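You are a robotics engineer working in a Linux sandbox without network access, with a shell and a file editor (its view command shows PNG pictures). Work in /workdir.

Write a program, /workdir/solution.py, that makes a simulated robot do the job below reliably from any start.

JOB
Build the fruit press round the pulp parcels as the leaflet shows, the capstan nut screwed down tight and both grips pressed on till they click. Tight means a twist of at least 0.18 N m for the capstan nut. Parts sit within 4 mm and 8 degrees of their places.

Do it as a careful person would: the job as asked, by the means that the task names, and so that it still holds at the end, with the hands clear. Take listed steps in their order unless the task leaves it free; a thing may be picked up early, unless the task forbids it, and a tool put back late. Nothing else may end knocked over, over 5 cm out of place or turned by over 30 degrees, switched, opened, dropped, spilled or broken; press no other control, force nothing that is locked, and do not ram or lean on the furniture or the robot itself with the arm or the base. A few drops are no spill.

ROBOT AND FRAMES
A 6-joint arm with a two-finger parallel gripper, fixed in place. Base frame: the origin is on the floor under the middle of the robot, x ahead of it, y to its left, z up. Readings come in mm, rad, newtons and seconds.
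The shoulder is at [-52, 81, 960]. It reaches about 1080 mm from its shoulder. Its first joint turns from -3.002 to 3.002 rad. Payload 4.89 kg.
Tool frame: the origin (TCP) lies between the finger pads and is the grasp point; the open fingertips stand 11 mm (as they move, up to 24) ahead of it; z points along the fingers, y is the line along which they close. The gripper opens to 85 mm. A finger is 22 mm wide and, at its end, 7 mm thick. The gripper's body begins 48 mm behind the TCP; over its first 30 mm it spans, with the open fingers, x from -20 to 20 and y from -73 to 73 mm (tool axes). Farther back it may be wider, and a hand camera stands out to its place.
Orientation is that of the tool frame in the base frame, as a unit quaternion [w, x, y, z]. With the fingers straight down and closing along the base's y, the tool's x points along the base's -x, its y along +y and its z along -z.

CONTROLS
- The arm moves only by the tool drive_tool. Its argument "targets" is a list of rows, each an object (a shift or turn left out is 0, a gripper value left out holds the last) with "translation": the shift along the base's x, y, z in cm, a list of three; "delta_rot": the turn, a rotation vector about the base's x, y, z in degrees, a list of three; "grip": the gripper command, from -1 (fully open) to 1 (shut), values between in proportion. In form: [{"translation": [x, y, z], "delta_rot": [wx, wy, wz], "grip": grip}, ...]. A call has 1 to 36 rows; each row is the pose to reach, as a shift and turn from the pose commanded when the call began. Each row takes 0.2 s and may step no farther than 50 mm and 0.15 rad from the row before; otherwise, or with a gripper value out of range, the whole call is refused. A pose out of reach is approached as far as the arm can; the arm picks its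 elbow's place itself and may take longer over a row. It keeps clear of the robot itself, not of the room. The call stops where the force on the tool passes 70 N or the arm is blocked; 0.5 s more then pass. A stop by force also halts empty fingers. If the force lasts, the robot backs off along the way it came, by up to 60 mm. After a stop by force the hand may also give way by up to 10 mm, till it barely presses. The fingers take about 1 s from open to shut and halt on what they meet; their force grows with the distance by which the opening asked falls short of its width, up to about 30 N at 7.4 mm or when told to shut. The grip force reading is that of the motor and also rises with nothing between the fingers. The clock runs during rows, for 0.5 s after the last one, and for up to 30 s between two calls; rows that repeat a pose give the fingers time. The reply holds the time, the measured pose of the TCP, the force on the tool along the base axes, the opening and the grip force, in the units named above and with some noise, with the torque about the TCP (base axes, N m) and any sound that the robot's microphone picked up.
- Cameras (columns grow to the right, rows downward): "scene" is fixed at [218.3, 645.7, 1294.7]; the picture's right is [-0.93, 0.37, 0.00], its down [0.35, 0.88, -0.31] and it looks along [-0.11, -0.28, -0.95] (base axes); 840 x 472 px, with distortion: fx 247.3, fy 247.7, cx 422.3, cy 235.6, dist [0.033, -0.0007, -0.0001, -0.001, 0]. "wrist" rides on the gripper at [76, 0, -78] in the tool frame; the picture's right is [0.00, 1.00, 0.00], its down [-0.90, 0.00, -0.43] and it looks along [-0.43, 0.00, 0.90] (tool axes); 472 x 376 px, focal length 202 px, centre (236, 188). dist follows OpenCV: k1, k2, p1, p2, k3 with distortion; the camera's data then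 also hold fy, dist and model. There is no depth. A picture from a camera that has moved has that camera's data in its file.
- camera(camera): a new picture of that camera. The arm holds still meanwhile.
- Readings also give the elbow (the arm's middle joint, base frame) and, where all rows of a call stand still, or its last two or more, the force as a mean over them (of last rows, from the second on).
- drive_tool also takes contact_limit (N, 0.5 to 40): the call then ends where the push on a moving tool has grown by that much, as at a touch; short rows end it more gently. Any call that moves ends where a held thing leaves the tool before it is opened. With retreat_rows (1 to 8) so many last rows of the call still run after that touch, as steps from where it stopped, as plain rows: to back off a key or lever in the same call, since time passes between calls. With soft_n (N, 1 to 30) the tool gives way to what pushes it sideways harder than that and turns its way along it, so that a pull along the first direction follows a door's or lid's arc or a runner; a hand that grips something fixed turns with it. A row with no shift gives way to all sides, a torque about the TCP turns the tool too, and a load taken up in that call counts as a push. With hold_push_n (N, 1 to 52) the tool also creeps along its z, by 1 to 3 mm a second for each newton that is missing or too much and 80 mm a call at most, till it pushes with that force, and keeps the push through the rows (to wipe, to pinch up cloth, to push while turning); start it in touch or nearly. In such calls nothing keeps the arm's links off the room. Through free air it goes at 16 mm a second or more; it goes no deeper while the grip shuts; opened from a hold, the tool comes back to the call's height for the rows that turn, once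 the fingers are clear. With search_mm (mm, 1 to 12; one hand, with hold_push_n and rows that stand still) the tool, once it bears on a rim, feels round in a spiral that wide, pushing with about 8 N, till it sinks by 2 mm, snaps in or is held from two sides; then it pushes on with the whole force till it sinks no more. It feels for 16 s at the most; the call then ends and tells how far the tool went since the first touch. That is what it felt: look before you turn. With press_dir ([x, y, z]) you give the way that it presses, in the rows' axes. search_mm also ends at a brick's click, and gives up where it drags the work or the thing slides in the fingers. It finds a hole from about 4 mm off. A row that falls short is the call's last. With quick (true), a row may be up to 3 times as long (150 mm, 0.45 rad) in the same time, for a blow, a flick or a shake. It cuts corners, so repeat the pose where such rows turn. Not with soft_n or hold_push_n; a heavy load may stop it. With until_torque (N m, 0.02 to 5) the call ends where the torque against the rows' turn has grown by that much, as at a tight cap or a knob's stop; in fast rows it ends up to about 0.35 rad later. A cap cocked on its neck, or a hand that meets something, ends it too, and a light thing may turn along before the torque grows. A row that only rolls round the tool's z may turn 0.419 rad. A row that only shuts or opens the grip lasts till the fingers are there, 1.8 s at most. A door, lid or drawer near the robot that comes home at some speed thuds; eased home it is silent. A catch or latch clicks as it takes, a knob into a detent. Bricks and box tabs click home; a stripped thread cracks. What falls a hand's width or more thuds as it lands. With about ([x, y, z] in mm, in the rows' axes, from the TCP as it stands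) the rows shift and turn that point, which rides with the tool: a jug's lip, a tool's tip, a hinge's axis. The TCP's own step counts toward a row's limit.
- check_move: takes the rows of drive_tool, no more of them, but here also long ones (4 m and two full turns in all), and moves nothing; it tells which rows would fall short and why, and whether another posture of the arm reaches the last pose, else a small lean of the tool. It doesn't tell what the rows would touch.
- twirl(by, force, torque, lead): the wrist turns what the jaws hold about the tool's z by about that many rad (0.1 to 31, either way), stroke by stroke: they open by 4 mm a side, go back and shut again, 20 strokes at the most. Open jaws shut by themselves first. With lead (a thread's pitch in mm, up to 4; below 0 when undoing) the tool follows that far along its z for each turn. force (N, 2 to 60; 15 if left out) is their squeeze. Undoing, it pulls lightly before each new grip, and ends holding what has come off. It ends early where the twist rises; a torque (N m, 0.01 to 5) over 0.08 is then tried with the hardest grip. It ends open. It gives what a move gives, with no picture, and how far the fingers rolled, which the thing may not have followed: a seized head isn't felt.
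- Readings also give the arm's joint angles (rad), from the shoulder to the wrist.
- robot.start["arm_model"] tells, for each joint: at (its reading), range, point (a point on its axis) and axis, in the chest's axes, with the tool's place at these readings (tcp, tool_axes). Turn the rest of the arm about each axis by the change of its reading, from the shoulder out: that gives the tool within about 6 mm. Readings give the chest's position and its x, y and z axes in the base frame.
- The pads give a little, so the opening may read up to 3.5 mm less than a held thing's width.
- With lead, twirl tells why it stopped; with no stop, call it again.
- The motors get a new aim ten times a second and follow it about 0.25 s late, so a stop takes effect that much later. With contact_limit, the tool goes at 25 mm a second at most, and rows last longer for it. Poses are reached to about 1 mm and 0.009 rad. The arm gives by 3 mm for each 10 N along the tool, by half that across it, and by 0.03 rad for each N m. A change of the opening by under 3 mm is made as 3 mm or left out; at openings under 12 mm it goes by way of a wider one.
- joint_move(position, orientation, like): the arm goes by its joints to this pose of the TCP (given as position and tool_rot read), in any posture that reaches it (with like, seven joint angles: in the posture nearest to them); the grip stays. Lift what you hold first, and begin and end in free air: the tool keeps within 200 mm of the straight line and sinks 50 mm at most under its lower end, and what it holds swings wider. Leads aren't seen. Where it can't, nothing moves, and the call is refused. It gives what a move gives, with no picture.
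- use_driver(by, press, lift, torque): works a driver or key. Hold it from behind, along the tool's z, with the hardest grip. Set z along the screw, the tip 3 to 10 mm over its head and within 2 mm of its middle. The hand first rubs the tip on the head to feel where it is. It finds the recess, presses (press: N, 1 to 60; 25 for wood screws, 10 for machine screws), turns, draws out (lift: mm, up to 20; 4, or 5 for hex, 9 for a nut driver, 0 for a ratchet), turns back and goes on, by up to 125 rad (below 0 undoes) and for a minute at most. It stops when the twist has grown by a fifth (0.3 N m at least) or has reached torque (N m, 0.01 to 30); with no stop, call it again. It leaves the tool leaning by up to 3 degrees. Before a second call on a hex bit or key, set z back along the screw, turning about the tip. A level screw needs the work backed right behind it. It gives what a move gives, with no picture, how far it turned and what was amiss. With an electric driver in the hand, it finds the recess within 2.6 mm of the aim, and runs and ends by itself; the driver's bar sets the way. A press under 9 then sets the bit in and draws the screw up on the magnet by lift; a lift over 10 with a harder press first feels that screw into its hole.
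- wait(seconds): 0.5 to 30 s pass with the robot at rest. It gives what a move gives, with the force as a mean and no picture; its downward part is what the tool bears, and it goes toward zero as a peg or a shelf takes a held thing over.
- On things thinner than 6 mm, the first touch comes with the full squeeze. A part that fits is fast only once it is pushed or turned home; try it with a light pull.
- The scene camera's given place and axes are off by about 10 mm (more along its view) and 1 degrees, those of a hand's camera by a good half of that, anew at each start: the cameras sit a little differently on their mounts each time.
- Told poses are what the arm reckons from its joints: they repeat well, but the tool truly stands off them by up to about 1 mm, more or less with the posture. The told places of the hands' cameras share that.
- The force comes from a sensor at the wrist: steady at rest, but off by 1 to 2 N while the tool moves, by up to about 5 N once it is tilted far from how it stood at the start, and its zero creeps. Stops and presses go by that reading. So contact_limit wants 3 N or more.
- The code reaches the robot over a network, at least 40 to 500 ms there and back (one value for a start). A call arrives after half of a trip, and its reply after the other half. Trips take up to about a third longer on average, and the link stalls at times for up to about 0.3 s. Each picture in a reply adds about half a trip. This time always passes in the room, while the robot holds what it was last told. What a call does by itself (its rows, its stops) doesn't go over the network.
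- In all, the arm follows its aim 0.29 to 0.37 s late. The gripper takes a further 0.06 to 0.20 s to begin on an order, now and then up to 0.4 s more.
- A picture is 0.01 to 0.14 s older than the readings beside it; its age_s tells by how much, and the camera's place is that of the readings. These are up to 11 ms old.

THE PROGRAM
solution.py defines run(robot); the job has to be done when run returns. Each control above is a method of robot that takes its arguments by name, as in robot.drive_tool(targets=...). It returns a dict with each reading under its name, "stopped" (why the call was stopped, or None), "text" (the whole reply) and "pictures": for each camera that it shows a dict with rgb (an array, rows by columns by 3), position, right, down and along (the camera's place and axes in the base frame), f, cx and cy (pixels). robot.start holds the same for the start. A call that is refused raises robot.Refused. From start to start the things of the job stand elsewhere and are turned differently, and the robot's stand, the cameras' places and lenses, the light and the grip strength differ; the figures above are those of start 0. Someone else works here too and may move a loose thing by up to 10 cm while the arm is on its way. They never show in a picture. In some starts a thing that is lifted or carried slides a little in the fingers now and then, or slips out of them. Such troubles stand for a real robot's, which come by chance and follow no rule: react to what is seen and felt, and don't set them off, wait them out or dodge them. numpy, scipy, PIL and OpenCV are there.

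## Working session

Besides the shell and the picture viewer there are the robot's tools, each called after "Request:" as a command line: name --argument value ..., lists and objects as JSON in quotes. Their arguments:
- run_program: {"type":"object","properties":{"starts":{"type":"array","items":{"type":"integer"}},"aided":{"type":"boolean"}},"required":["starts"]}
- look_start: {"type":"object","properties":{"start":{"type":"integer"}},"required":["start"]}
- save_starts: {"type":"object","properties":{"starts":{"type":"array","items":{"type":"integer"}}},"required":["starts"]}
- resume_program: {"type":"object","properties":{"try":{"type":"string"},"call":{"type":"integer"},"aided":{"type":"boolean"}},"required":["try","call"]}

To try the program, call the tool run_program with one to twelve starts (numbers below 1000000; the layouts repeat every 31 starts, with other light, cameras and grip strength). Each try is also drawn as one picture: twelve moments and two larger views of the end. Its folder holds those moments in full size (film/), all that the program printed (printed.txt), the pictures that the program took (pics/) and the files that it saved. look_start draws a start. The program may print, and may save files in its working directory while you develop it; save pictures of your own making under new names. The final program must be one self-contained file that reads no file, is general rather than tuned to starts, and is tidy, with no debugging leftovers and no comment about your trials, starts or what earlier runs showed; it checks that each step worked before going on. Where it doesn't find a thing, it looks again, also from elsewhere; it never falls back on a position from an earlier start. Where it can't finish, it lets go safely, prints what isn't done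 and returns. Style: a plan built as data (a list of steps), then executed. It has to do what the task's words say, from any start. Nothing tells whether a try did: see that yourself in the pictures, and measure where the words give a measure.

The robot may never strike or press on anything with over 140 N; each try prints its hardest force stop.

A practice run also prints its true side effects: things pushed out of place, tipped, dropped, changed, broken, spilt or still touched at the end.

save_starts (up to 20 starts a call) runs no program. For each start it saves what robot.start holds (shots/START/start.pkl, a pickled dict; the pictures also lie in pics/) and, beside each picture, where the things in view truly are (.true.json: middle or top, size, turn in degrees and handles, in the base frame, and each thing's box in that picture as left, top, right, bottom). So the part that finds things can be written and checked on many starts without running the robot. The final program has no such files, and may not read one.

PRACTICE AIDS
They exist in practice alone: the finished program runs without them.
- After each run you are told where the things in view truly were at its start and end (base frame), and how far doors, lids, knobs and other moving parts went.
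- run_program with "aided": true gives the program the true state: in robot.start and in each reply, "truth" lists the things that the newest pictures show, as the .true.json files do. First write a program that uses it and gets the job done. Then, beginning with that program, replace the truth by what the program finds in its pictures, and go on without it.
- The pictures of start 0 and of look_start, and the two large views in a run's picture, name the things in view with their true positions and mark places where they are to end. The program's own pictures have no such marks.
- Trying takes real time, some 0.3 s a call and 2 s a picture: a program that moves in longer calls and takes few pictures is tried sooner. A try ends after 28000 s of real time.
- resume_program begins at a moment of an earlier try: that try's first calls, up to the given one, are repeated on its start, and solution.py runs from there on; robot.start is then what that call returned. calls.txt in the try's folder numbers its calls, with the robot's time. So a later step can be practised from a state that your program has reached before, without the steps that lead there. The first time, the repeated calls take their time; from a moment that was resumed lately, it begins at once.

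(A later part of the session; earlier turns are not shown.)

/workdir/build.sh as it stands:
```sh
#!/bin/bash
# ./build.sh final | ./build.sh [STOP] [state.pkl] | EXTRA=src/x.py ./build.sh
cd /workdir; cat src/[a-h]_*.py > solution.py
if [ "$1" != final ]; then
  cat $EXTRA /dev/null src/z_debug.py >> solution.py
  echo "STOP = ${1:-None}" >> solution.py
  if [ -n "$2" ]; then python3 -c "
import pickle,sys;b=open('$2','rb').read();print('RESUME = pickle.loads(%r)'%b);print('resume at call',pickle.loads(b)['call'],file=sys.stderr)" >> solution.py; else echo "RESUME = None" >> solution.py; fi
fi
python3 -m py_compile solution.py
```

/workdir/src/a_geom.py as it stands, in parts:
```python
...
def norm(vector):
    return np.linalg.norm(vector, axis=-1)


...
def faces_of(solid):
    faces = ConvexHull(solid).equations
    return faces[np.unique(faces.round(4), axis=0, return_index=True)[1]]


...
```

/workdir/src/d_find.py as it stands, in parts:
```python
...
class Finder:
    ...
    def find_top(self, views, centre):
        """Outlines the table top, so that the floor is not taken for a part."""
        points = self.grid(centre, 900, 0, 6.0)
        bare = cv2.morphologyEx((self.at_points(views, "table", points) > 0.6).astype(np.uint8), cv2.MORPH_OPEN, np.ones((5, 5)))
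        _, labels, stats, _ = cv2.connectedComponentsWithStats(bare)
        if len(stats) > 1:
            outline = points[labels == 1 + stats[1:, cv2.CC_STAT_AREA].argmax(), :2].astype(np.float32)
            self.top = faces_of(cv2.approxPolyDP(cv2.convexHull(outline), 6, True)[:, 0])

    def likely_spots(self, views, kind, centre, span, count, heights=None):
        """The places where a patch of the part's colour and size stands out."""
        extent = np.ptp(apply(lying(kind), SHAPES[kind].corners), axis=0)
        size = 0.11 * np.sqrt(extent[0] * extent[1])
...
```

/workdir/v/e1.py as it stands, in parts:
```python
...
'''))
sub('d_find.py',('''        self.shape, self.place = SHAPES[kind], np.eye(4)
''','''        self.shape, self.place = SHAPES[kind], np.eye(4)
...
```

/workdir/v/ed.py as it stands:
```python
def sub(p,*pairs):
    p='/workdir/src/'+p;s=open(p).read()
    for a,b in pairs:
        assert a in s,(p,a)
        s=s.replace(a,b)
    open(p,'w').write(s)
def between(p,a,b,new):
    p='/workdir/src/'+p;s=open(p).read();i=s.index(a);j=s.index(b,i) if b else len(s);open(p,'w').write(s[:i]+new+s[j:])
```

```bash
cd /workdir; cat src/g_scene.py src/e_arm.py
```

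```text
# ---------------------------------------------------------------- what the robot knows of the table

LOOSE_KINDS = ["disc", "rack", "plate", "nut"] + 2 * ["parcel", "half", "board", "block", "grip"]
TABLE_GUESS = 740.0
# The middle of the pads in the tool frame, and the same with z along the camera's line of sight.
PADS = shift(z=14.0)
SIGHT = PADS @ turn(y=-40 * DEG)


class Scene:
    """The press, the loose parts and the obstacles, kept up to date from the wrist camera."""

    def __init__(self, arm):
        self.arm, self.finder = arm, Finder(TABLE_GUESS, np.zeros(2))
        self.press, self.loose, self.obstacles, self.lost = [], [], [], []
        self.held, self.hold = None, None
        self.area = self.footprint = None
        self.press_astray, self.searches = False, 0

    @property
    def axis(self):
        """The pan's pose, which is the frame of the whole press."""
        return self.press[0].pose

    def things(self, without=None):
        return [thing for thing in self.press + self.loose + self.obstacles if thing not in (without, self.held)]

    def room(self, without=None):
        return Room(self.finder.table, self.area, self.footprint, self.things(without))

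    def bulk(self, opening):
        if self.held is None:
            return hand_bulk(round(opening))
        return Bulk(hand_solids(opening) + [apply(self.hold, self.held.shape.corners)])

    def go(self, goal, opening=None, high=False):
        """Travels clear of everything to the goal."""
        bulk = self.bulk(max(self.arm.opening, opening or 0))
        way = self.room().route(self.arm.aim, goal, bulk, self.held is not None and not high)
        if opening is not None and opening > self.arm.opening + 3:
            self.arm.move(way.pop(0))
        self.arm.move(*way, opening=opening, step=45.0 if self.held is None else 32.0)

    def overlook(self, point, aside=0.0, near=250.0, steep=68):
        """Takes a picture of the point from above."""
        room, bulk = self.room(), self.bulk(85.0)
        for distance, elevation, yaw in itertools.product((near, near + 70, near + 150), (steep, 55, 45), (0, 30, -30, 70, -70)):
            pose = self.arm.aimed_at(point, bearing(point) + aside + yaw * DEG, elevation * DEG, distance)
            if Posture(pose).possible and room.gaps(pose, bulk).min() > 15 and room.arm_is_clear(pose):
                self.go(pose, None if self.held else 85.0)
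                return self.arm.look()
        return self.overlook(point + (SHOULDER - point) * (0.06, 0.06, 0), aside, near, steep)

    # The press

    def over_press(self, point):
        return norm(point[:2] - self.axis[:2, 3]) < 100 and point[2] > self.axis[2, 3] + FLOOR - 5

    def on_press(self, kind):
        return [thing for thing in self.press if thing.kind == kind]

    def add_to_press(self, thing, place):
        thing.place = place
        self.loose.remove(thing)
        self.press.append(thing)

    def frame(self, carrier):
        """The frame for the places on the parts of this kind, which follows them where they sit a little off."""
        return mean_pose([thing.pose @ inverse(thing.place) for thing in self.on_press(carrier)])

    def free_places(self, kind):
        carrier, places, _, _ = SEATS[kind]
        places = [self.frame(carrier) @ place for place in places if self.on_press(carrier)]
        return [place for place in places if all(gap(thing.pose, place) > 15 for thing in self.on_press(kind))]

    def spot_pan(self):
        """Looks round until the pan shows; gives its rough pose."""
        ahead = bearing(self.arm.tool[:3, 3])
        for aside in np.array([0, -35, 35, -70, 70]) * DEG:
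            self.arm.move(hand_pose(polar(ahead + aside, 520, 1150), ahead + aside, 10 * DEG), opening=85.0)
            view = self.arm.look()
            self.finder = Finder(TABLE_GUESS, table_tint(view))
            for spot in self.finder.likely_spots([view], "pan", polar(ahead + aside, 700, 0), 600, 2):
                if abs(wrap(bearing(spot) - ahead - aside)) < 40 * DEG:
                    self.arm.move(within_reach(self.arm.aimed_at(spot, bearing(spot), 72 * DEG, 370)))
                    view = self.arm.look()
                    self.finder = Finder(TABLE_GUESS, table_tint(view))
                    for pan in self.finder.find([view], "pan", spot, 150, 1):
                        return pan.pose
        raise Trouble("the pan was not found")

    def measure_pan(self, rough):
        """Looks at the pan from all round, which also tells how the camera sits; gives the pictures."""
        centre, views = rough[:3, 3] + 86 * UP, []
        for yaw, elevation, distance in ((0, 45, 290), (-80, 62, 260), (-160, 75, 260), (0, 88, 260), (140, 72, 260), (70, 58, 260)):
            self.arm.move(within_reach(self.arm.aimed_at(centre, bearing(centre) + yaw * DEG, elevation * DEG, distance)))
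            views.append(self.arm.look())

        def calibrate(kind, pose, error, reaches):
            def scene(x):
                return [(view, view.told @ error @ twist(x[:6]), SHAPES[kind], nudged(pose, *x[6:]), ()) for view in views]
            x, agreement, _ = fit_edges(scene, (6, 6, 6, 0.01, 0.01, 0.01, 10, 10, 4, 0.05), reaches)
            return nudged(pose, *x[6:]), error @ twist(x[:6]), agreement

        pose, error, _ = calibrate("bowl", rough, np.eye(4), (18, 15, 12, 10, 8, 6, 4, 3, 2))
        self.finder = Finder(pose[2, 3], np.median([table_tint(view) for view in views], 0))
        spout = apply(pose, [prism(arc(radius, -90, 267, 120), 57) for radius in (106, 112, 118)])
        redness = self.finder.at_points(views, "pan", spout).mean(0)
        pose = pose @ turn(z=3 * DEG * sum(np.roll(redness, k) for k in range(-2, 3)).argmax())
        pose, self.arm.mount_error, agreement = calibrate("pan", pose, error, (6, 4, 3, 2, 1.5, 1.5))
        if agreement < 0.5:
            raise Setback("the pan could not be measured")
        self.finder.table, self.press = pose[2, 3], [Thing("pan", pose)]
        return views

    def refit_press(self, view, spread=(1.5, 1.5, 0.4, 0.015), reaches=(4, 2.5, 1.5)):
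        """Corrects the poses of the press and of each part on it from a picture; tells whether it may still be there."""
        load = [(self.held.shape, view.tool @ self.hold)] if self.held else []

        def poses(x):
            change, own = nudged(self.axis, *x[:4]) @ inverse(self.axis), np.r_[0, 0, 0, x[4:]].reshape(-1, 3)
            return [nudged(change @ thing.pose, dx, dy, 0, yaw) for thing, (dx, dy, yaw) in zip(self.press, own)]

        def scene(x):
            placed = [(thing.shape, pose) for thing, pose in zip(self.press, poses(x))]
            return [(view, view.camera, *entry, [other for other in placed if other is not entry] + load) for entry in placed]

        x, agreement, count = fit_edges(scene, spread + (0.5, 0.5, 0.015) * (len(self.press) - 1), reaches)
        if agreement > 0.3:
            for thing, pose in zip(self.press, poses(x)):
                thing.pose = pose
        return agreement > 0.22 or count < 100

    def follow_press(self):
        """Finds the press again after it has been moved."""
        for aside in np.array([0, 60, -60]) * DEG:
            view = self.overlook(self.axis[:3, 3] + FLOOR * UP, aside, 370)
            if self.refit_press(view):
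                self.press_astray = False
                return
            for pan in self.finder.find([view], "pan", self.axis[:3, 3], 150, 1):
                turned = wrap(4 * (heading(pan.pose) - heading(self.axis))) / 4
                change = nudged(self.axis, *(pan.pose - self.axis)[:2, 3], 0, turned) @ inverse(self.axis)
                for thing in self.press:
                    thing.pose = change @ thing.pose
                self.refit_press(view, (6, 6, 0.4, 0.1), (10, 7, 4, 2.5, 1.5))
        raise Setback("the press was not found again")

    def refit_on_press(self, view, thing, starts=None, spread=(2.0, 2.0, 1.5, 0.04)):
        """Measures a part on the press; tells how well it fits the picture."""
        others = screens(self.things(thing))
        pose, agreement, _ = max((refine([view], thing.kind, start, spread, (6, 4, 2.5, 1.5), others)
                                  for start in starts or [thing.pose]), key=lambda fit: fit[1])
        if agreement > 0.35:
            thing.pose = pose
        return agreement

    def refit_nut(self, view, nut):
        """Finds how the nut is turned and how high it stands on the spindle."""
        starts = [self.axis @ shift(z=nut.pose[2, 3] - self.axis[2, 3]) @ turn(z=yaw * DEG) for yaw in range(0, 180, 9)]
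        return self.refit_on_press(view, nut, starts, (0.7, 0.7, 3.0, 0.15)) > 0.35

    # The loose parts

    def survey_views(self, rings):
        ahead, views = bearing(self.axis[:3, 3]), []
        for radius, tilt, angles in rings:
            for angle in ahead + np.array(angles) * DEG:
                pose = within_reach(hand_pose(polar(angle, radius, self.finder.table + 295), angle, tilt * DEG))
                self.go(pose, 85.0)
                views.append(self.arm.look())
        return views

    def take_stock(self, pan_views):
        """Finds the leaflet and all loose parts."""
        self.area = faces_of(arc(1200))
        views = self.survey_views(((640, -8, (38, 19, 0, -19, -38)), (860, -2, (-38, -19, 0, 19, 38))))
        self.finder.find_top(views, self.axis[:3, 3])
        leaflet = self.finder.find_leaflet(views + pan_views, self.axis)
        self.obstacles = [leaflet] if leaflet else []
        found = self.pick_out(views, LOOSE_KINDS)
        if sum(thing.score > 0.8 for thing in found) < len(LOOSE_KINDS):
            views += self.survey_views(((750, 0, (48, 28, 9, -9, -28, -45)), (540, -14, (-35, 0, 35))))
            found = self.pick_out(views, LOOSE_KINDS)
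        self.loose = [thing for thing in found if thing.kind != "rack"]
        for rack in [thing for thing in found if thing.kind == "rack"]:
            self.obstacles.append(Thing("holder", rack.pose))
            self.loose += [Thing("staple", rack.pose @ seat) for seat in RACK_SEATS]
        outlines = [apply(thing.pose, thing.shape.corners) for thing in found] + [apply(self.axis, ring(85, 0))]
        self.footprint = faces_of(np.vstack(outlines)[:, :2])
        self.area = faces_of(np.array([thing.middle for thing in found + self.press] + [SHOULDER])[:, :2])

    def pick_out(self, views, wanted, centre=None, span=700, without=None):
        centre = self.axis[:3, 3] if centre is None else centre
        candidates = [thing for kind in sorted(set(wanted)) for thing in self.finder.find(views, kind, centre, span)]
        return choose(candidates, wanted, self.things(without))

    def recheck(self, view, thing):
        """Fits a loose part to a new picture; tells whether it may still be there."""
        others = screens(other for other in self.things(thing) if gap(other.pose, thing.pose) < 260)
        standing = thing.lean < 0.02
        spread = (5, 5, 0.5, 0.1) if standing else (2, 2, 0.5, 0.06, 0.03, 0.03)
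        starts = [thing.pose] + [thing.pose @ change for change in LOOKALIKES.get(thing.kind, ()) if standing]
        fits = [refine([view], thing.kind, start, spread, (8, 5, 3, 2, 1.5), others) for start in starts]
        pose, agreement, count = max(fits, key=lambda fit: fit[1] + 0.02 * (fit is fits[0]))
        seen = agreement > (0.35 if self.finder.contrast(view, thing.kind, pose) > 0.5 else 0.45)
        if seen:
            thing.pose = pose
        return seen or count < 20 or agreement > (0.15 if thing.confirmed else 1.0 if standing else 0.3)

    def watch_neighbours(self, view, thing):
        """Follows up the parts round this one that are plainly no longer where they were."""
        for other in self.loose:
            if other is not thing and other.kind != "staple" and gap(other.pose, thing.pose) < 230:
                if self.finder.best_views([view], other.kind, other.middle) and self.finder.contrast(view, other.kind, other.pose) < 0.2:
                    for seen in self.pick_out([view], [other.kind], other.middle, 130, other):
                        other.pose = seen.pose if seen.score > 0.85 else other.pose

    def mislay(self, thing):
        """Notes that the part has to be found anew."""
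        for things in (self.press, self.loose):
            if thing in things:
                things.remove(thing)
                self.lost.append(thing)

    def parts(self, kind):
        """The loose parts of a kind that may be taken next; any that are missing are looked for first."""
        if self.press_astray:
            self.follow_press()
        while self.lost:
            self.seek(self.lost[0].kind, [self.lost[0].pose])
            self.lost.pop(0)
        if not any(thing.kind == kind for thing in self.loose):
            self.seek(kind)
        things = [thing for thing in self.loose if thing.kind == kind]
        return [thing for thing in things if self.over_press(thing.middle)] or things

    def likely_places(self, kind, point):
        """The seats near the point, on the press or in the holder, that such a part may have dropped into."""
        seats = [thing.pose @ seat for thing in self.obstacles if (thing.kind, kind) == ("holder", "staple") for seat in RACK_SEATS]
        seats = [seat for seat in seats if all(gap(thing.pose, seat) > 15 for thing in self.loose)]
        return [place for place in seats + self.free_places(kind) if norm(place[:2, 3] - point[:2]) < 150]

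    def views_round(self, point, near, angles):
        """Pictures of a point from these angles aside and above; one beside the press is looked at from outside."""
        x, y, _ = self.axis[:3, 3] - point
        ahead, fan = (np.arctan2(y, x) - bearing(point), 0.6) if 65 < np.hypot(x, y) < 170 else (0, 1)
        return [self.overlook(point, ahead + fan * aside * DEG, near, steep) for aside, steep in angles]

    def look_for(self, kind, point, guesses=()):
        """The likeliest such part round the point, from three pictures and, if they leave a doubt, three closer ones."""
        off_axis, turned = norm(point[:2] - self.axis[:2, 3]), (0, 25, -25)[self.searches % 3]
        point, self.searches = np.array([*point[:2], self.finder.table + (100 if off_axis < 100 else 20)]), self.searches + 1
        views = self.views_round(point, 290, ((turned, 68), (turned + 75, 55), (turned - 75, 55)))
        if off_axis < 200:
            self.refit_press(views[0])
        thing = self.finder.find_fallen(views, kind, point, 240, self.things(), [*guesses, *self.likely_places(kind, point)])
        if thing.score > 0.3 and (thing.score < 0.9 or norm(thing.middle[:2] - point[:2]) > 110):
            views = self.views_round(thing.middle, 230, ((0, 80), (110, 58), (-110, 58)))
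            closer = self.finder.find_fallen(views, kind, thing.middle, 70, self.things(), [thing.pose])
            thing = closer if closer.score > thing.score - 0.1 else thing
        return thing, views[0]

    def hiding_places(self, kind):
        """Places all over the table that show the part's colour, then the places that the pan hides."""
        views = self.survey_views(((640, -8, (38, 13, -13, -38)), (860, -2, (-38, -13, 13, 38))))
        for view in views:
            self.finder.blank_out(view, kind, self.things())
        if kind == "disc":
            yield from (pose[:3, 3] for pose in self.finder.upturned_discs(views, self.axis[:3, 3], 700)[:2])
        spots = self.finder.likely_spots(views, kind, self.axis[:3, 3], 700, 12, (6, 20, 45))
        yield from spots[depth_outside([self.footprint], spots[:, :2]) < 150][:4]
        yield from apply(self.axis, prism(np.vstack([(0, 0), arc(120, 0, 270, 4)]), 0))

    def seek(self, kind, guesses=()):
        """Looks for a part round these poses, then all over the table, whichever way it lies."""
        finds = []
        for point in itertools.chain((apply(pose, SHAPES[kind].middle) for pose in guesses), self.hiding_places(kind)):
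            finds.append(self.look_for(kind, point, () if finds else guesses))
            thing, view = max(finds, key=lambda find: find[0].score)
            if thing.score > max(0.6, 0.84 - 0.04 * len(finds)):
                thing.confirmed = any(norm(thing.middle - apply(pose, thing.shape.middle)) < 4 for pose in guesses)
                self.loose.append(thing)
                self.watch_neighbours(view, thing)
                return
        raise Trouble(f"a {kind} was not found")

    # The part in the hand

    def refit_held(self, view):
        """Measures how the part sits in the fingers; tells whether it is there."""
        swivel = 0.08 if self.held.shape.radius < 35 else 0.03

        def fit(hold, reaches, depth=3.0, pitch=0.1):
            def moved(x):
                return SIGHT @ twist(x) @ inverse(SIGHT) @ hold
            x, agreement, _ = fit_edges(lambda x: [(view, view.camera, self.held.shape, view.tool @ moved(x), ())],
                                        (3, 0.6, depth, swivel, pitch, swivel), reaches)
            return agreement, moved(x), x

        def in_pads(hold):
            """How much deeper the part would reach into a pad than the pad gives."""
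            across = between_pads(apply(hold, self.held.shape.skin), view.opening, 7)
            return (np.abs(across) - view.opening / 2 - 2).max(initial=0)

        agreement, hold, x = fit(self.hold, (7, 5, 3, 2, 1.5))
        if agreement < 0.55:
            down = -view.tool[2, :3]
            changes = [shift(*drop * down) @ turn(y=pitch * DEG) for drop in (0, 7) for pitch in (0, 9, -9, 20, -20, 33, -33)]
            changes += [turn(*yaw * DEG * down) for yaw in SWIVELS]
            changes += [turn(*slant * DEG * unit(np.cross(LEFT, down))) for slant in SLANTS]
            changes += [turn(y=pitch * DEG) for pitch in (47, -47, 62, -62, 78, -78)]
            fits = [fit(PADS @ change @ inverse(PADS) @ self.hold, (14, 10, 7, 5, 3, 2, 1.5)) for change in changes]
            agreement, hold, _ = max([(agreement, hold, x)] + fits, key=lambda entry: entry[0] - 0.1 * in_pads(entry[1]))
        elif (np.abs(x[[0, 2, 4]]) < (1.5, 2.5, 0.05)).all():
            # It has not slid, so the grasp tells its distance and pitch better than the picture does.
            _, hold, _ = fit(self.hold, (4, 3, 2, 1.5), 0.35, 0.008)
        if agreement > 0.4:
            self.hold = hold
        return agreement > 0.4


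# ---------------------------------------------------------------- the arm

SHOULDER = np.array([60.0, 0.0, 960.0])
UPPER_ARM, FOREARM, WRIST_SIDE, WRIST_LINK, TOOL_LENGTH = 425.0, 392.0, 134.0, 100.0, 242.0
ROLL_LIMIT, FARTHEST, CARRYING_LEAN = 2.92, 1150.0, 9 * DEG
FINGERS_DOWN = turn(y=np.pi)


class Trouble(Exception):
    """A step can't be done."""


class Setback(Trouble):
    """Something went wrong that another go may mend."""


def wrist_axes(position, pointing):
    """The wrist's centre, the axis of the lifting joints and the wrist's middle link, for a TCP and finger direction."""
    centre = position - TOOL_LENGTH * pointing
    x, y, _ = centre - SHOULDER
    swivel = np.arctan2(y, x) - np.arcsin(min(1.0, WRIST_SIDE / np.hypot(x, y)))
    side = np.array([-np.sin(swivel), np.cos(swivel), 0.0])
    link = np.cross(pointing, side)
    return centre, side, link / norm(link)


class Posture:
    """How the arm stands, elbow up, with the tool at a pose."""

    def __init__(self, tool):
        centre, side, link = wrist_axes(tool[:3, 3], tool[:3, 2])
        wrist = centre - WRIST_LINK * link - WRIST_SIDE * side
        span = norm(wrist - SHOULDER)
        self.roll = np.arctan2(np.cross(-link, tool[:3, 0]) @ tool[:3, 2], -link @ tool[:3, 0])
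        self.slack = UPPER_ARM + FOREARM - span
        self.possible = self.slack > 2.5 and span > 235 and abs(self.roll) < ROLL_LIMIT and abs(tool[:3, 2] @ side) < 0.86
        out = (wrist - SHOULDER) / span
        ahead = (span ** 2 + UPPER_ARM ** 2 - FOREARM ** 2) / (2 * span)
        elbow = SHOULDER + ahead * out + np.sqrt(max(0.0, UPPER_ARM ** 2 - ahead ** 2)) * np.cross(out, side)
        corner = wrist + WRIST_SIDE * side
        self.links = [(elbow + 3 * side, wrist + 3 * side, 65), (wrist, corner, 44), (corner - 30 * link, centre, 43),
                      (elbow, elbow + 150 * side, 70)]


def bearing(point):
    return np.arctan2(point[1] - SHOULDER[1], point[0] - SHOULDER[0])


def distance_out(point):
    return norm(np.asarray(point)[:2] - SHOULDER[:2])


def polar(angle, radius, z):
    return np.array([SHOULDER[0] + radius * np.cos(angle), radius * np.sin(angle), z])


def hand_pose(point, yaw, tilt=0.0):
    """The tool at a point, its camera on the side away from yaw, its fingers tilted towards yaw."""
    return shift(*point) @ turn(z=yaw) @ turn(y=-tilt) @ FINGERS_DOWN


def raised(pose, by):
    return shift(z=by) @ pose


def within_reach(pose, lean=0.0):
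    """The pose, its fingers leant outwards by up to this angle and then drawn in, as far as the arm's reach asks."""
    for _ in range(16):
        lack = 2.7 - Posture(pose).slack
        if lack < 0.1:
            break
        out, angle = unit((pose[:3, 3] - SHOULDER) * (1, 1, 0)), min(lean, lack / TOOL_LENGTH)
        pose = (about(pose[:3, 3], turn(*angle * np.cross(out, UP))) if angle else shift(*-lack * out)) @ pose
        lean -= angle
    return pose


def path(start, end, step=45.0):
    """Poses from start to end that swing round the robot and keep the last joint within its range."""
    ends = [np.array([bearing(pose[:3, 3]), distance_out(pose[:3, 3]), pose[2, 3], *pose[:3, 2], Posture(pose).roll])
            for pose in (start, end)]

    def at(share):
        blend = ends[0] + share * (ends[1] - ends[0])
        pose = shift(*polar(*blend[:3]))
        pointing = blend[3:6] / norm(blend[3:6])
        link = wrist_axes(pose[:3, 3], pointing)[2]
        pose[:3, :3] = np.c_[-link, np.cross(link, pointing), pointing]
        return within_reach(pose @ turn(z=blend[6]))

    probes = [at(share) for share in np.linspace(0, 1, 9)]
    rows = 8 * max(max(norm(a[:3, 3] - b[:3, 3]) / step, norm(rotvec(inverse(a) @ b)) / 0.125)
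                   for a, b in zip(probes, probes[1:]))
    count = max(1, int(np.ceil(rows)))
    return [at((i + 1) / count) for i in range(count)]


class Arm:
    """The robot's controls in terms of poses, with the latest readings."""

    def __init__(self, robot):
        self.robot = robot
        self.mount_error, self.clicks, self.dropped = np.eye(4), 0, False
        self.read(robot.start)
        self.aim, self.doubt, self.asked_opening = self.tool, 1.0, self.opening
        self.mounts = [inverse(self.tool) @ View(robot.start["pictures"]["wrist"], self.tool, self.opening).told]

    def read(self, reply):
        w, x, y, z = reply["tool_rot"]
        self.tool = shift(*reply["position"])
        self.tool[:3, :3] = Rotation.from_quat([x, y, z, w]).as_matrix()
        text = reply.get("text", "")
        self.opening = reply["opening"]
        self.stopped = reply.get("stopped") or ("the arm leant on something" if "leant on" in text else None)
        self.clicks += bool(re.search(r"heard:.*(snap|click)", text))
        self.dropped |= "left the tool" in (self.stopped or "")

    @property
    def gripping(self):
        return self.opening > self.asked_opening + 2.5

    @property
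    def mount(self):
        """The camera's told pose in the tool frame, averaged to get rid of the readings' rounding."""
        return mean_pose(self.mounts)

    def look(self):
        """Takes a picture, and up to two more if it is burnt out."""
        pictures = []
        while len(pictures) < 3 and all(burnt_out(picture) > 0.16 for picture in pictures):
            pictures.append(self.robot.camera(camera="wrist")["pictures"]["wrist"])
        view = View(min(pictures, key=burnt_out), self.tool, self.opening)
        if len(self.mounts) < 20:
            self.mounts.append(inverse(self.tool) @ view.told)
        self.tool = view.tool = view.told @ inverse(self.mount)
        view.camera = view.told @ self.mount_error
        return view

    def follow(self, poses, opening=None, **options):
        """Drives through the poses; tells whether it got to the last one."""
        for first in range(0, len(poses), 36):
            batch = poses[first:first + 36]
            rows = [{"translation": ((pose[:3, 3] - self.aim[:3, 3]) / 10).tolist(),
                     "delta_rot": (rotvec(pose @ inverse(self.aim)) / DEG).tolist()} for pose in batch]
            if opening is not None:
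                rows[0]["grip"], self.asked_opening = float(np.clip(1 - opening / 42.5, -1, 1)), opening
            try:
                self.read(self.robot.drive_tool(targets=rows, **options))
            except self.robot.Refused as refusal:
                raise Setback(f"a move was refused: {refusal}") from refusal
            if self.stopped:
                self.forget_aim(batch[0] if norm(rotvec(inverse(batch[0]) @ batch[-1])) < 0.02 else self.tool)
                return False
            self.aim = batch[-1]
        return True

    def forget_aim(self, turned_like=None):
        """After a stop, takes the measured place for the commanded one."""
        self.aim, self.doubt = (self.tool if turned_like is None else turned_like).copy(), 4.0
        self.aim[:3, 3] = self.tool[:3, 3]

    def move(self, *targets, opening=None, step=45.0):
        """Goes through free air to each target in turn."""
        poses = [self.aim]
        for target in targets:
            poses += path(poses[-1], target, step)
        if not self.follow(poses[1:], opening):
            raise Setback("the arm was stopped: " + self.stopped)
        gain = max(0.15, self.doubt / (self.doubt + 1))
        offset = inverse(self.aim) @ self.tool
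        self.aim, self.doubt = self.aim @ twist(gain * np.r_[offset[:3, 3], rotvec(offset)]), gain

    def feel(self, target, limit, slow_start=0.0, slow_end=6.0):
        """Goes straight to the target, slowest at both ends; tells whether something pushed back on the way."""
        start, length = self.aim, norm(target[:3, 3] - self.aim[:3, 3])
        change, done, poses = rotvec(target @ inverse(start)), 0.0, []
        while done < length or not poses:
            done += 1.5 if done < slow_start or done > length - slow_end - 5 else 5.0
            share = min(1.0, done / max(length, 1e-6))
            poses.append(turn(*share * change) @ start)
            poses[-1][:3, 3] = start[:3, 3] + share * (target[:3, 3] - start[:3, 3])
        return not self.follow(poses, contact_limit=limit)

    def press_down(self, force, **options):
        """Bears down with this force for a second, or for as long as a search takes."""
        before = self.aim
        self.follow([before] * 5, hold_push_n=force, press_dir=[0, 0, -1], **options)
        self.forget_aim(before)

    def twirl(self, **options):
        """Turns what is between the fingers; tells whether it got tight."""
        self.read(self.robot.twirl(**options))
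        self.asked_opening = self.opening
        self.forget_aim()
        return "torque" in (self.stopped or "")

    def set_opening(self, opening):
        self.follow([self.aim], opening)

    def rest(self):
        self.read(self.robot.wait(seconds=0.5))

    def aimed_at(self, point, yaw, elevation, distance):
        """The tool pose from which the camera looks at the point, towards yaw and down by the elevation."""
        camera = shift(*point) @ turn(z=yaw) @ turn(y=elevation + np.pi / 2) @ turn(z=np.pi / 2) @ shift(z=-distance)
        return camera @ inverse(self.mount)
```

```bash
cd /workdir; cat src/f_plan.py; cat v/t41.py
```

```text
# ---------------------------------------------------------------- grasps and free room

def along(*offsets):
    return [(shift(x=x), 0.04 * abs(x)) for x in offsets]


STAVES = {k: shift(y=-40) @ turn(z=STAVE * k * DEG) @ shift(y=64.3) for k in range(-3, 4)}
# Where a part is held: its width there, the lowest and highest level for the pads, and the places with their costs.
HOLDS = {
    "disc": (24.8, 9.0, 36.0, along(0)),
    "parcel": (41.0, 30.0, 58.0, along(0, 12, -12, 24, -24, 27, -27)),
    "half": (10.0, 66.0, 85.0, [(STAVES[k], 1.5 * k * k) for k in range(-2, 3)]),
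    "staple": (34.6, 35.5, 50.0, [(turn(z=np.pi / 2), 0.0)]),
    "board": (16.2, 14.0, 30.0, along(0, 12, -12, 17, -17, 24, -24)),
    "block": (24.0, 9.0, 24.0, along(0, 12, -12, 25, -25, 30, -30)),
    "plate": (31.8, 7.7, 18.0, along(0)),
    "nut": (29.4, 12.7, 28.0, along(0)),
    "grip": (23.4, 3.0, 18.0, [(inverse(LYING["grip"]) @ shift(y=-8) @ turn(z=np.pi / 2), 0.0)]),
}
# Where a part that has fallen can be pinched: a point between the pads, the closing direction and the width.
PINCHES = {
    "disc": [((0, 0, 22), LEFT, 24.8), ((48, 0, 1.75), UP, 3.5)],
    "parcel": [((x, -1, z), LEFT, 41.0) for x in (0, 22, -22) for z in (16, 42)]
    + [((0, y, 29), UP, 58.0) for y in (13, 0, -14)],
    "half": [(stave[:3, 3] + z * UP, stave[:3, 1], 10.0) for stave in STAVES.values() for z in (10, 42, 75)],
    "staple": [((0, 0, 42), AHEAD, 34.6), ((0, 0, 42), LEFT, 7.2)],
    "board": [((x, 0, 22), LEFT, 16.2) for x in (0, 32, -32)] + [((x, 0, 5.7), LEFT, 56.0) for x in (10, -10)]
    + [((x, y, 5.7), UP, 11.5) for x, y in ((0, 21), (25, -20), (-25, -20), (46, -20), (-46, -20))] + [((0, 0, 17.5), UP, 35.0)],
    "block": [((x, 0, 12), closing, 23.7) for x in (0, 20, -20, 35, -35) for closing in (LEFT, UP)],
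    "plate": [((0, 0, 12.5), LEFT, 31.8), ((33, 0, 3), UP, 5.9), ((0, 0, 3), LEFT, 84.0)],
    "nut": [((0, 0, 18), LEFT, 29.4), ((0, 0, 14), UP, 28.0)] + [((x, 0, 5), LEFT, 21.6) for x in (PIN_X, -PIN_X)]
    + [((x, 0, 5), closing, width) for x in (31, -31) for closing, width in ((LEFT, 13.8), (UP, ARM_TOP))],
    "grip": [((0, 0, 29), LEFT, 23.4), ((0, 0, 20.6), UP, 41.3)],
}
TILTS = (0, 14, -14, 28, -28, 38, -38, 46, -46, 55, -55)
PICK_PLAY, RELEASE_PLAY = 15.0, 8.0
# The room that each solid of the hand would like to have, and the least that the pads get on the table and on the press.
ELBOW_ROOM, AMPLE, SNUG = np.array(10 * [12.0] + 5 * [15.0]), 2.0, 0.5
LIFTS = (0, 12, 28, 50, 80, 120)
LEVELS = (22, 45, 75, 105, 145, 185, 230, 290)
STRAIGHT_UP = np.zeros(3)
SLIGHT_LEAN, SLANTS, SWIVELS = 20 * DEG, (10, -10, 20, -20, 30, -30), (15, -15, 30, -30, 45, -45)
FLAT_STAPLE = shift(0, 25, 3.6) @ turn(x=np.pi / 2)
SKEWS = [(slant, 0) for slant in SLANTS] + [(0, swivel) for swivel in SWIVELS]

# A way to handle a part: the hand comes from the offset back, takes it at source @ grasp, draws it free by the offset
# out and brings it to the target.
Move = namedtuple("Move", "cost thing grasp width source target back out",
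                  defaults=(np.inf, *5 * [None], STRAIGHT_UP, STRAIGHT_UP))


def cheapest(moves):
    return min(moves, key=lambda move: move.cost, default=Move())


def opened(width, play=PICK_PLAY):
    return min(85.0, width + play)


@lru_cache(maxsize=None)
def pad_corners(opening):
    return np.vstack(hand_solids(opening)[:2])


def tip_at(opening):
    return pad_corners(opening)[:, 2].max()


def lowest(tool, opening):
    """The height of the fingertips."""
    return apply(tool, pad_corners(opening))[:, 2].min()


def between_pads(points, opening, margin):
    """The y of those points in the tool frame that lie between the pads, or within the margin behind their faces."""
    (x, y, z), tip = points.T, tip_at(round(opening, 1))
    return y[(np.abs(x) < 11) & (z < tip) & (z > tip - 38) & (np.abs(y) < opening / 2 + margin)]


@lru_cache(maxsize=None)
def grasps_of(kind):
    """The usual ways to hold a part, each as a cost, a tool pose in the part's frame and a width."""
    width, low, top, places = HOLDS[kind]
    tip, grasps = tip_at(width), []
    for tilt in TILTS:
        pose = hand_pose((0, 0, 0), 0.0, tilt * DEG)
        pad = apply(pose, [(x, 0, tip - z) for x in range(-11, 12, 2) for z in range(0, 39, 2)])
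        lift = (low + 5 if kind == "half" and abs(tilt) > 30 else low) - pad[:, 2].min()
        touching = pad[pad[:, 2] + lift <= top, 0]
        pose = shift(-(touching.min() + touching.max()) / 2, 0, lift) @ pose
        sides = (0,) if kind in SYMMETRY and kind not in LYING else (0, np.pi)
        grasps += [(cost + abs(tilt) / 25 + 0.3 * (tilt < 0), place @ turn(z=side) @ pose, width)
                   for place, cost in places for side in sides]
    return grasps


def pinches_of(thing, table, skews=((0, 0),)):
    """The ways to pinch a part just as it lies, in the same form; skews slant and swivel the closing direction."""
    grasps, skin = [], apply(thing.pose, thing.shape.skin)
    for pose, pinch, (slant, swivel) in itertools.product(alike(thing.kind, thing.pose)[::2], PINCHES[thing.kind], skews):
        point, closing, width = pinch
        cost = 0.03 * norm(point - thing.shape.centre_of_mass) + 3 * (width < 8) + abs(slant + swivel) / 6
        point, closing, tip = apply(pose, point), pose[:3, :3] @ closing, tip_at(width)
        if abs(closing[2]) > 0.7 and (swivel or (slant and width > 6)):
            continue
        closing = apply(turn(z=swivel * DEG) @ turn(*slant * DEG * unit(np.cross(closing, UP) + (1e-6, 0, 0))), closing)
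        corners = np.vstack([hand_bulk(round(opening)).corners for opening in (width, opened(width))])
        upward = (UP - closing * closing[2]) / max(0.05, 1 - closing[2] ** 2)
        for side, angle, deep in itertools.product((1, -1), np.arange(0, 360, 15) * DEG, (9, 16)):
            tool = shift(*point) @ inverse(levelling(side * closing)) @ turn(x=np.pi / 2) @ turn(y=angle) @ shift(z=deep - tip)
            tool = shift(*upward * max(0, table + 2.3 - apply(tool, corners)[:, 2].min())) @ tool
            x, _, z = apply(inverse(tool), point)
            inset = min(11 - abs(x), tip - z)
            if tool[2, 2] < -0.25 and inset > -1 and (len(skews) == 1 or awkwardness(tool) < np.inf):
                between = between_pads(apply(inverse(tool), skin), width, 15)
                low, high = (between.min(), between.max()) if (slant or swivel) and len(between) else (-width / 2, width / 2)
                grasps.append((cost + max(0, 10 - inset) / 4, inverse(thing.pose) @ tool @ shift(y=(low + high) / 2), high - low))
    return [entry for entry in grasps if entry[2] <= 84]


class Bulk:
    """Convex solids in one frame, packed for quick distance checks."""

    def __init__(self, solids):
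        faces = [faces_of(solid) for solid in solids]
        self.starts = np.cumsum([0] + [len(some) for some in faces[:-1]])
        self.faces, self.corners = np.vstack(faces), np.vstack(solids)

    def distances(self, points):
        return np.maximum.reduceat(points @ self.faces[:, :3].T + self.faces[:, 3], self.starts, 1).min(0)


@lru_cache(maxsize=None)
def hand_bulk(opening):
    return Bulk(hand_solids(opening))


@lru_cache(maxsize=None)
def part_bulk(kind):
    return Bulk(SHAPES[kind].solids)


def awkwardness(tool):
    """A cost for the arm's posture at this tool pose, infinite where it can't work there."""
    posture = Posture(tool)
    if not posture.possible or abs(posture.roll) > ROLL_LIMIT - 0.15 or tool[2, 2] > 0.01:
        return np.inf
    slack = min(posture.slack, Posture(raised(tool, 45)).slack)
    if slack < 6:
        return np.inf
    out, aside, _ = turn(z=-bearing(tool[:3, 3]))[:3, :3] @ tool[:3, 2]
    stretch = max(0, 30 - slack, 2 * (posture.slack - 545)) / 15
    return stretch + 4 * max(0, tool[2, 2] + 0.5) + 3 * max(0, -out) + abs(aside) + abs(posture.roll) / 8


def way_out(pose, back):
    """Poses on the way back by this offset and then up."""
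    sideways = [shift(*share * back) @ pose for share in (0, 0.2, 0.45, 0.7) if back.any()]
    return sideways + [raised(shift(*back) @ pose, lift) for lift in LIFTS]


def withdrawal(kind, pose, grasp, opening):
    """The offset by which the hand draws back from a part it has let go: level, where a finger lies under the part."""
    tool, skin = pose @ grasp, apply(pose, SHAPES[kind].skin[::2])
    slant, bulk = abs(tool[2, 1]), hand_bulk(round(opening))
    if slant < 0.12 and all(bulk.distances(apply(inverse(out), skin)).min() > 0 for out in way_out(tool, STRAIGHT_UP)[1:]):
        return STRAIGHT_UP
    return -45 * unit(tool[:3, 2] * (1, 1, slant < 0.6))


class Room:
    """The free room above the table, over the area that the parts are spread on."""

    def __init__(self, table, area, footprint, things):
        self.table, self.area, self.footprint, self.things = table, area, footprint, things
        self.clouds = [apply(thing.pose, thing.shape.skin) for thing in things]
        self.lows, self.highs = (np.array([pick(cloud, 0) for cloud in self.clouds]) for pick in (np.min, np.max))
        self.coarse = np.vstack([cloud[::9] for cloud in self.clouds])

    def only(self, things):
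        return Room(self.table, self.area, self.footprint, things)

    def along_with(self, thing):
        return self.only(self.things + [thing])

    def gaps(self, pose, bulk):
        """How far each of the bulk's solids stays from the things."""
        corners = apply(pose, bulk.corners)
        low, high = corners.min(0) - 16, corners.max(0) + 16
        close = [self.clouds[i] for i in np.flatnonzero(((self.highs > low) & (self.lows < high)).all(1))]
        points = np.vstack(close + [high])
        points = apply(inverse(pose), points[((points >= low) & (points <= high)).all(1)])
        within = ((points > bulk.corners.min(0) - 16) & (points < bulk.corners.max(0) + 16)).all(1)
        return bulk.distances(np.vstack([points[within], (0, 0, 1000)]))

    def arm_is_clear(self, tool, overhang=215.0):
        """Whether the arm's links miss the things and the table and stay about over the area."""
        for start, end, radius in Posture(tool).links:
            share = np.clip((self.coarse - start) @ (end - start) / ((end - start) @ (end - start)), 0, 1)
            if (min(norm(self.coarse - start - share[:, None] * (end - start)).min(),
                    start[2] - self.table - 8, end[2] - self.table - 8) < radius + 8
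                    or depth_outside([self.area], start[None, :2])[0] > overhang):
                return False
        return True

    def crowding(self, tool, opening, least=AMPLE, back=STRAIGHT_UP):
        """A cost for how near the hand comes to things at this pose and on its way out, infinite where it is too near."""
        bulk, drawn = hand_bulk(round(opening)), shift(*back) @ tool
        heights = apply(tool, bulk.corners)[:, 2] - self.table
        if (heights.min() < least or heights[bulk.corners[:, 2] < -45].min() < 8 or not self.arm_is_clear(tool)
                or (back.any() and not (Posture(drawn).possible and self.arm_is_clear(drawn)))):
            return np.inf
        gaps = np.inf
        for pose in way_out(tool, back):
            gaps = np.minimum(gaps, self.gaps(pose, bulk))
            if gaps[:2].min() < least or gaps[2:].min() < least + 2:
                return np.inf
        return (np.maximum(0, ELBOW_ROOM - gaps) ** 2).sum() / 36 + 3 * np.maximum(0, 2 - gaps).sum()

    def lifts_clear(self, kind, pose, grasp, opening, level):
        """Whether hand and part get straight up to this level, or stay clear where the arm's reach makes them give way."""
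        bulks = (inverse(grasp), part_bulk(kind)), (np.eye(4), hand_bulk(round(opening)))
        for lift in np.arange(self.table + level - pose[2, 3], 30, -15):
            straight = raised(pose @ grasp, lift)
            if Posture(straight).possible:
                break
            given = within_reach(straight, CARRYING_LEAN)
            if any(self.gaps(given @ at, bulk).min() < min(4, self.gaps(straight @ at, bulk).min() - 1) for at, bulk in bulks):
                return False
        return True

    def easiest(self, kind, poses, grasp, opening, bound=np.inf):
        """The cost and the part's pose among these at which the grasp is the easiest, the fingers closing level."""
        ranked = [(awkwardness(pose @ grasp), pose) for pose in poses if abs((pose @ grasp)[2, 1]) < 0.12]
        best = (bound, None)
        for cost, pose in sorted(ranked, key=lambda entry: entry[0]):
            if cost < best[0]:
                least, level = (SNUG, SPINDLE_TOP + 20) if pose[2, 3] > self.table + FLOOR - 5 else (AMPLE, 105)
                cost += self.crowding(pose @ grasp, opening, least)
                best = (cost, pose) if cost < best[0] and self.lifts_clear(kind, pose, grasp, opening, level) else best
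        return best if best[1] is not None else (np.inf, None)

    def route(self, start, goal, bulk, loaded):
        """Poses on a clear way from start to goal; a load stays as low as it can."""
        poses = [start] + path(start, goal, 30)
        bottoms = [apply(pose, bulk.corners)[:, 2].min() - self.table for pose in poses]
        needs = []
        for index, (pose, bottom) in enumerate(zip(poses, bottoms)):
            least = max(bottom, 105) if not loaded else 0 if 0 < index < len(poses) - 1 else bottom
            for level in np.unique(np.maximum(LEVELS, least)):
                lifted = within_reach(raised(pose, level - bottom), CARRYING_LEAN)
                if self.gaps(lifted, bulk).min() > 14 and self.arm_is_clear(raised(lifted, -6), np.inf):
                    break
            needs.append(level)
        levels = [min(max(needs[:index + 2]), max(needs[max(0, index - 1):])) for index in range(len(poses))]
        lifts = np.subtract(levels, bottoms)
        descent = [raised(goal, lift) for lift in np.arange(30, lifts[-1], 30)[::-1]]
        return [within_reach(pose, CARRYING_LEAN) for pose in [*map(raised, poses, lifts), *descent]] + [goal]

    def open_points(self, tree):
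        """Points on the table within the footprint, the roomiest and handiest first."""
        points = np.array([polar(angle, radius, 0)[:2] for radius in range(500, 860, 15)
                           for angle in np.arange(-np.pi, np.pi, 15 / radius)])
        points, taken = points[depth_outside([self.footprint], points) < 0], []
        rooms = np.minimum(tree.query(points)[0], 35 - depth_outside([self.footprint], points))
        for point in points[np.argsort(np.maximum(0, norm(points - SHOULDER[:2]) - 720) / 6 - rooms)]:
            if len(taken) < 14 and all(norm(point - other) > 40 for other in taken):
                taken.append(point)
        return taken

    @cached_property
    def clearings(self):
        """Open points, each with the room round it."""
        tree = cKDTree(self.coarse[:, :2])
        return [(point, tree.query(point)[0]) for point in self.open_points(tree)]

    def free_spots(self, kind, shunned=np.zeros((0, 2))):
        """Poses for a part on the free table top, the roomiest first."""
        tree, poses = cKDTree(np.vstack([self.coarse[:, :2], shunned])), []
        for point, yaw in itertools.product(self.open_points(tree), np.arange(0, 360, 20) * DEG):
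            pose = shift(*point, self.table) @ turn(z=yaw) @ (FLAT_STAPLE if kind == "staple" else lying(kind))
            outline = apply(pose, SHAPES[kind].points)[:, :2]
            room = tree.query(outline)[0].min()
            if room > 14 and depth_outside([self.footprint], outline).max() < 0:
                poses.append((room, pose))
        return [pose for _, pose in sorted(poses, key=lambda entry: -entry[0])]


# ---------------------------------------------------------------- ways to move a part

def best_transfer(room, thing, targets, grasps):
    """The easiest way to move a part to one of the target poses with a single grasp."""
    best = Move()
    for cost, grasp, width in sorted(grasps, key=lambda entry: entry[0]):
        taking, source = room.easiest(thing.kind, alike(thing.kind, thing.pose), grasp, opened(width), best.cost - cost)
        if source is not None:
            leaving, target = room.easiest(thing.kind, targets or [source], grasp, opened(width, RELEASE_PLAY), best.cost - cost - taking)
            if target is not None:
                best = Move(cost + taking + leaving, thing, grasp, width, source, target)
    return best


def best_detour(room, thing, grasps, spots, targets=(), onward=()):
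    """The easiest way to move a part to one of the spots, from where it can go on to one of the targets, if any."""
    grasps = [entry for entry in grasps if best_transfer(room, thing, None, [entry]).thing]
    onward = [entry for entry in onward if room.easiest(thing.kind, targets, entry[1], opened(entry[2], RELEASE_PLAY))[1] is not None]
    moves = []
    for spot in spots if grasps and (onward or not targets) else ():
        there = best_transfer(room, thing, alike(thing.kind, spot), grasps)
        rest = best_transfer(room, Thing(thing.kind, spot), targets, onward).cost if there.thing and targets else 0
        if there.cost + rest < np.inf:
            moves.append(there._replace(cost=there.cost + rest + gap(spot, thing.pose) / 150))
        if len(moves) == 10:
            break
    return cheapest(moves)


@lru_cache(maxsize=None)
def tipping(kind):
    """Directions in a part that may point up when it is let go, with how far it then leans at rest, and costs."""
    circle = prism(arc(1, 0, 357, 120), 0)
    ups = np.vstack([rests_of(kind), directions(1500), circle[:, [0, 2, 1]], circle[:, [2, 0, 1]]])
    rests = SHAPES[kind].settle(ups)
    leans = np.min([np.abs(np.arccos(np.clip(rests @ flip[2, :3], -1, 1)) - np.arccos(lying(kind)[2, 2]))
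                    for flip in [np.eye(4)] + FLIPS.get(kind, [])], 0)
    margins = np.arccos(np.where(leans > leans[:, None] + 0.5, ups @ ups.T, -1).max(1).clip(-1, 1))
    heights = ((SHAPES[kind].centre_of_mass - SHAPES[kind].hull) @ rests.T).max(0)
    costs = leans * (9 + 0.25 * (heights - heights.min())) + 3 * norm(ups - rests) + 12 * np.maximum(0, 0.5 - margins)
    return ups[margins > 0.14], leans[margins > 0.14], costs[margins > 0.14]


def best_attitude(kind, grasp, width):
    """How to hold a part over the table so that it drops nearest to upright: a cost, its lean at rest and its pose."""
    ups, leans, costs = tipping(kind)
    hand = hand_bulk(round(opened(width, RELEASE_PLAY))).corners
    floors = (apply(grasp, hand) @ ups.T - np.where(hand[:, 2:] < -45, 9, 3.5)).min(0)
    hull = SHAPES[kind].hull - SHAPES[kind].centre_of_mass
    heights = SHAPES[kind].hull @ ups.T
    bottoms = heights.min(0)
    drops, closing, pointing = np.maximum(0, bottoms - floors), ups @ grasp[:3, 1], ups @ grasp[:3, 2]
    costs = costs + drops * (0.2 + 0.5 * np.abs(closing)) + 2 * np.abs(closing) + 4 * np.maximum(0, pointing + 0.6)
    # A part that rests on the lower finger rolls off it, unless its weight is in line with the finger and its foot.
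    finger = apply(grasp, np.outer(np.sign(closing), (0, -width / 2, 0))) - SHAPES[kind].centre_of_mass
    feet = np.ma.array(hull @ unit(np.cross(finger, ups)).T, mask=heights > bottoms + 0.5)
    costs += 0.7 * closing ** 2 * np.clip(np.maximum(feet.min(0), -feet.max(0)).data, 0, 15)
    costs[(pointing > -0.3) | (drops > 30)] = np.inf
    best = costs.argmin()
    x, y, _ = apply(levelling(ups[best]), SHAPES[kind].middle)
    return costs[best], leans[best], shift(-x, -y, -min(bottoms[best], floors[best])) @ levelling(ups[best])


def best_release(room, thing, grasp, width):
    """A cost and the pose in which to let a part go; one that stays on its side has its top turned half to the robot."""
    cost, lean, attitude = best_attitude(thing.kind, grasp, width)
    ranked, opening = [], opened(width, RELEASE_PLAY)
    for (point, free), yaw in itertools.product(room.clearings[:10], np.arange(0, 360, 20) * DEG):
        pose = shift(*point, room.table) @ turn(z=yaw) @ attitude
        facing = abs(0.7 + pose[:2, 2] @ unit(point - SHOULDER[:2])) + 2 * near(pose, thing.pose, 150, 50 * DEG)
        ranked.append((awkwardness(pose @ grasp) + max(0, thing.shape.radius + 30 - free) / 8 + gap(pose, thing.pose) / 250
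                       + max(0, distance_out(point) - 720) / 80 + 3 * (lean > 0.5) * facing, pose))
    for effort, pose in sorted(ranked, key=lambda entry: entry[0]) if cost < np.inf else ():
        if effort < np.inf and room.gaps(pose, part_bulk(thing.kind)).min() > 8:
            effort += room.crowding(pose @ grasp, opening, back=withdrawal(thing.kind, pose, grasp, opening))
            if effort < np.inf:
                return cost + effort, pose
    return np.inf, None


def best_pinch(room, thing, pinches, targets=()):
    """The easiest way to get a fallen part to one of the targets, or else to stand it up on the table."""
    crowded, bulk, ranked, moves = room.along_with(thing), part_bulk(thing.kind), [], []
    jammed = min(-3, room.gaps(thing.pose, bulk).min() - 2)

    def comes_free(out):
        return all(room.gaps(pose, bulk).min() > jammed for pose in way_out(thing.pose, out))

    slides = [out for length in (35, 70) for out in prism(arc(length, 0, 330, 12), 4) if comes_free(out)]
    for cost, grasp, width in pinches:
        cost += awkwardness(thing.pose @ grasp)
        if cost < np.inf:
            leaving = min(awkwardness(pose @ grasp) for pose in targets) if targets else best_attitude(thing.kind, grasp, width)[0]
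            ranked.append((cost + leaving, cost, grasp, width))
    for _, cost, grasp, width in sorted((entry for entry in ranked if entry[0] < np.inf), key=lambda entry: entry[0]):
        tool, least = thing.pose @ grasp, min(1.5, 84 - width)
        backs = (STRAIGHT_UP, -45 * tool[:3, 2], 4 * UP - 90 * unit(tool[:3, 2] * (1, 1, 0)))
        takings = ((crowded.crowding(tool, opened(width), least, back), back) for back in backs)
        taking, back = next((entry for entry in takings if entry[0] < np.inf), (np.inf, None))
        if back is None:
            continue
        outs = (out for out in slides if room.crowding(tool, width, least, out) < np.inf)
        out = back if comes_free(back) else next(outs, None)
        if out is None:
            continue
        leaving, target = (room.easiest(thing.kind, targets, grasp, opened(width, RELEASE_PLAY)) if targets
                           else best_release(room, thing, grasp, width))
        if target is not None:
            moves.append(Move(cost + taking + leaving, thing, grasp, width, thing.pose, target, back, out))
        if len(moves) == 8:
            break
    return cheapest(moves)
from st import *
ims=[]
for tag in sys.argv[1:]:
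    M=metas(tag);V,st=loadrun(tag,[n for n in M if n<70]);F=Finder(st['table'],st['tint'])
    vs=[v for v in V.values() if v.meta['things'] and v.meta['things']['press']][:10];c=st['press'][0][1][:3,3]
    P=F.grid(c,900,0,6.);like=F.at_points(vs,'table',P);F.find_top(vs,c)
    im=np.dstack([like*200]*3).astype('u1');im[like>.6,1]=255
    for top,col in ((st['top'],(255,0,0)),(F.top,(0,0,255))):
        d=depth_outside([top],P[...,:2].reshape(-1,2)).reshape(like.shape);im[np.abs(d)<4]=col
    ims.append(cv2.resize(im,None,fx=1.25,fy=1.25))
u.sheet(ims,4)
```

```bash
cd /workdir; cp -r src src_bak9; cd v; export OMP_NUM_THREADS=1; python3 - <<'E'
from ed import *
sub('d_find.py',('''        _, labels, stats, _ = cv2.connectedComponentsWithStats(bare)
        if len(stats) > 1:
            outline = points[labels == 1 + stats[1:, cv2.CC_STAT_AREA].argmax(), :2].astype(np.float32)
            self.top = faces_of(cv2.approxPolyDP(cv2.convexHull(outline), 6, True)[:, 0])
''','''        _, labels, stats, _ = cv2.connectedComponentsWithStats(bare)
        areas = stats[1:, cv2.CC_STAT_AREA]
        if areas.size:
            # Things may cut the bare top into pieces, so the large ones near the pan count as well as the largest.
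            nearby = np.intersect1d(labels[norm(points[..., :2] - centre[:2]) < 320], 1 + np.flatnonzero(areas > 400))
            outline = points[np.isin(labels, [1 + areas.argmax(), *nearby]), :2].astype(np.float32)
            self.top = faces_of(cv2.approxPolyDP(cv2.convexHull(outline), 6, True)[:, 0])
'''))
E
cd ..; ./build.sh >/dev/null; cd v; python3 t41.py $(ls ../runs | grep ^047); ls -la t.png
```

```text
-rw-r--r-- 1 agent agent 945204 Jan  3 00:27 t.png
```

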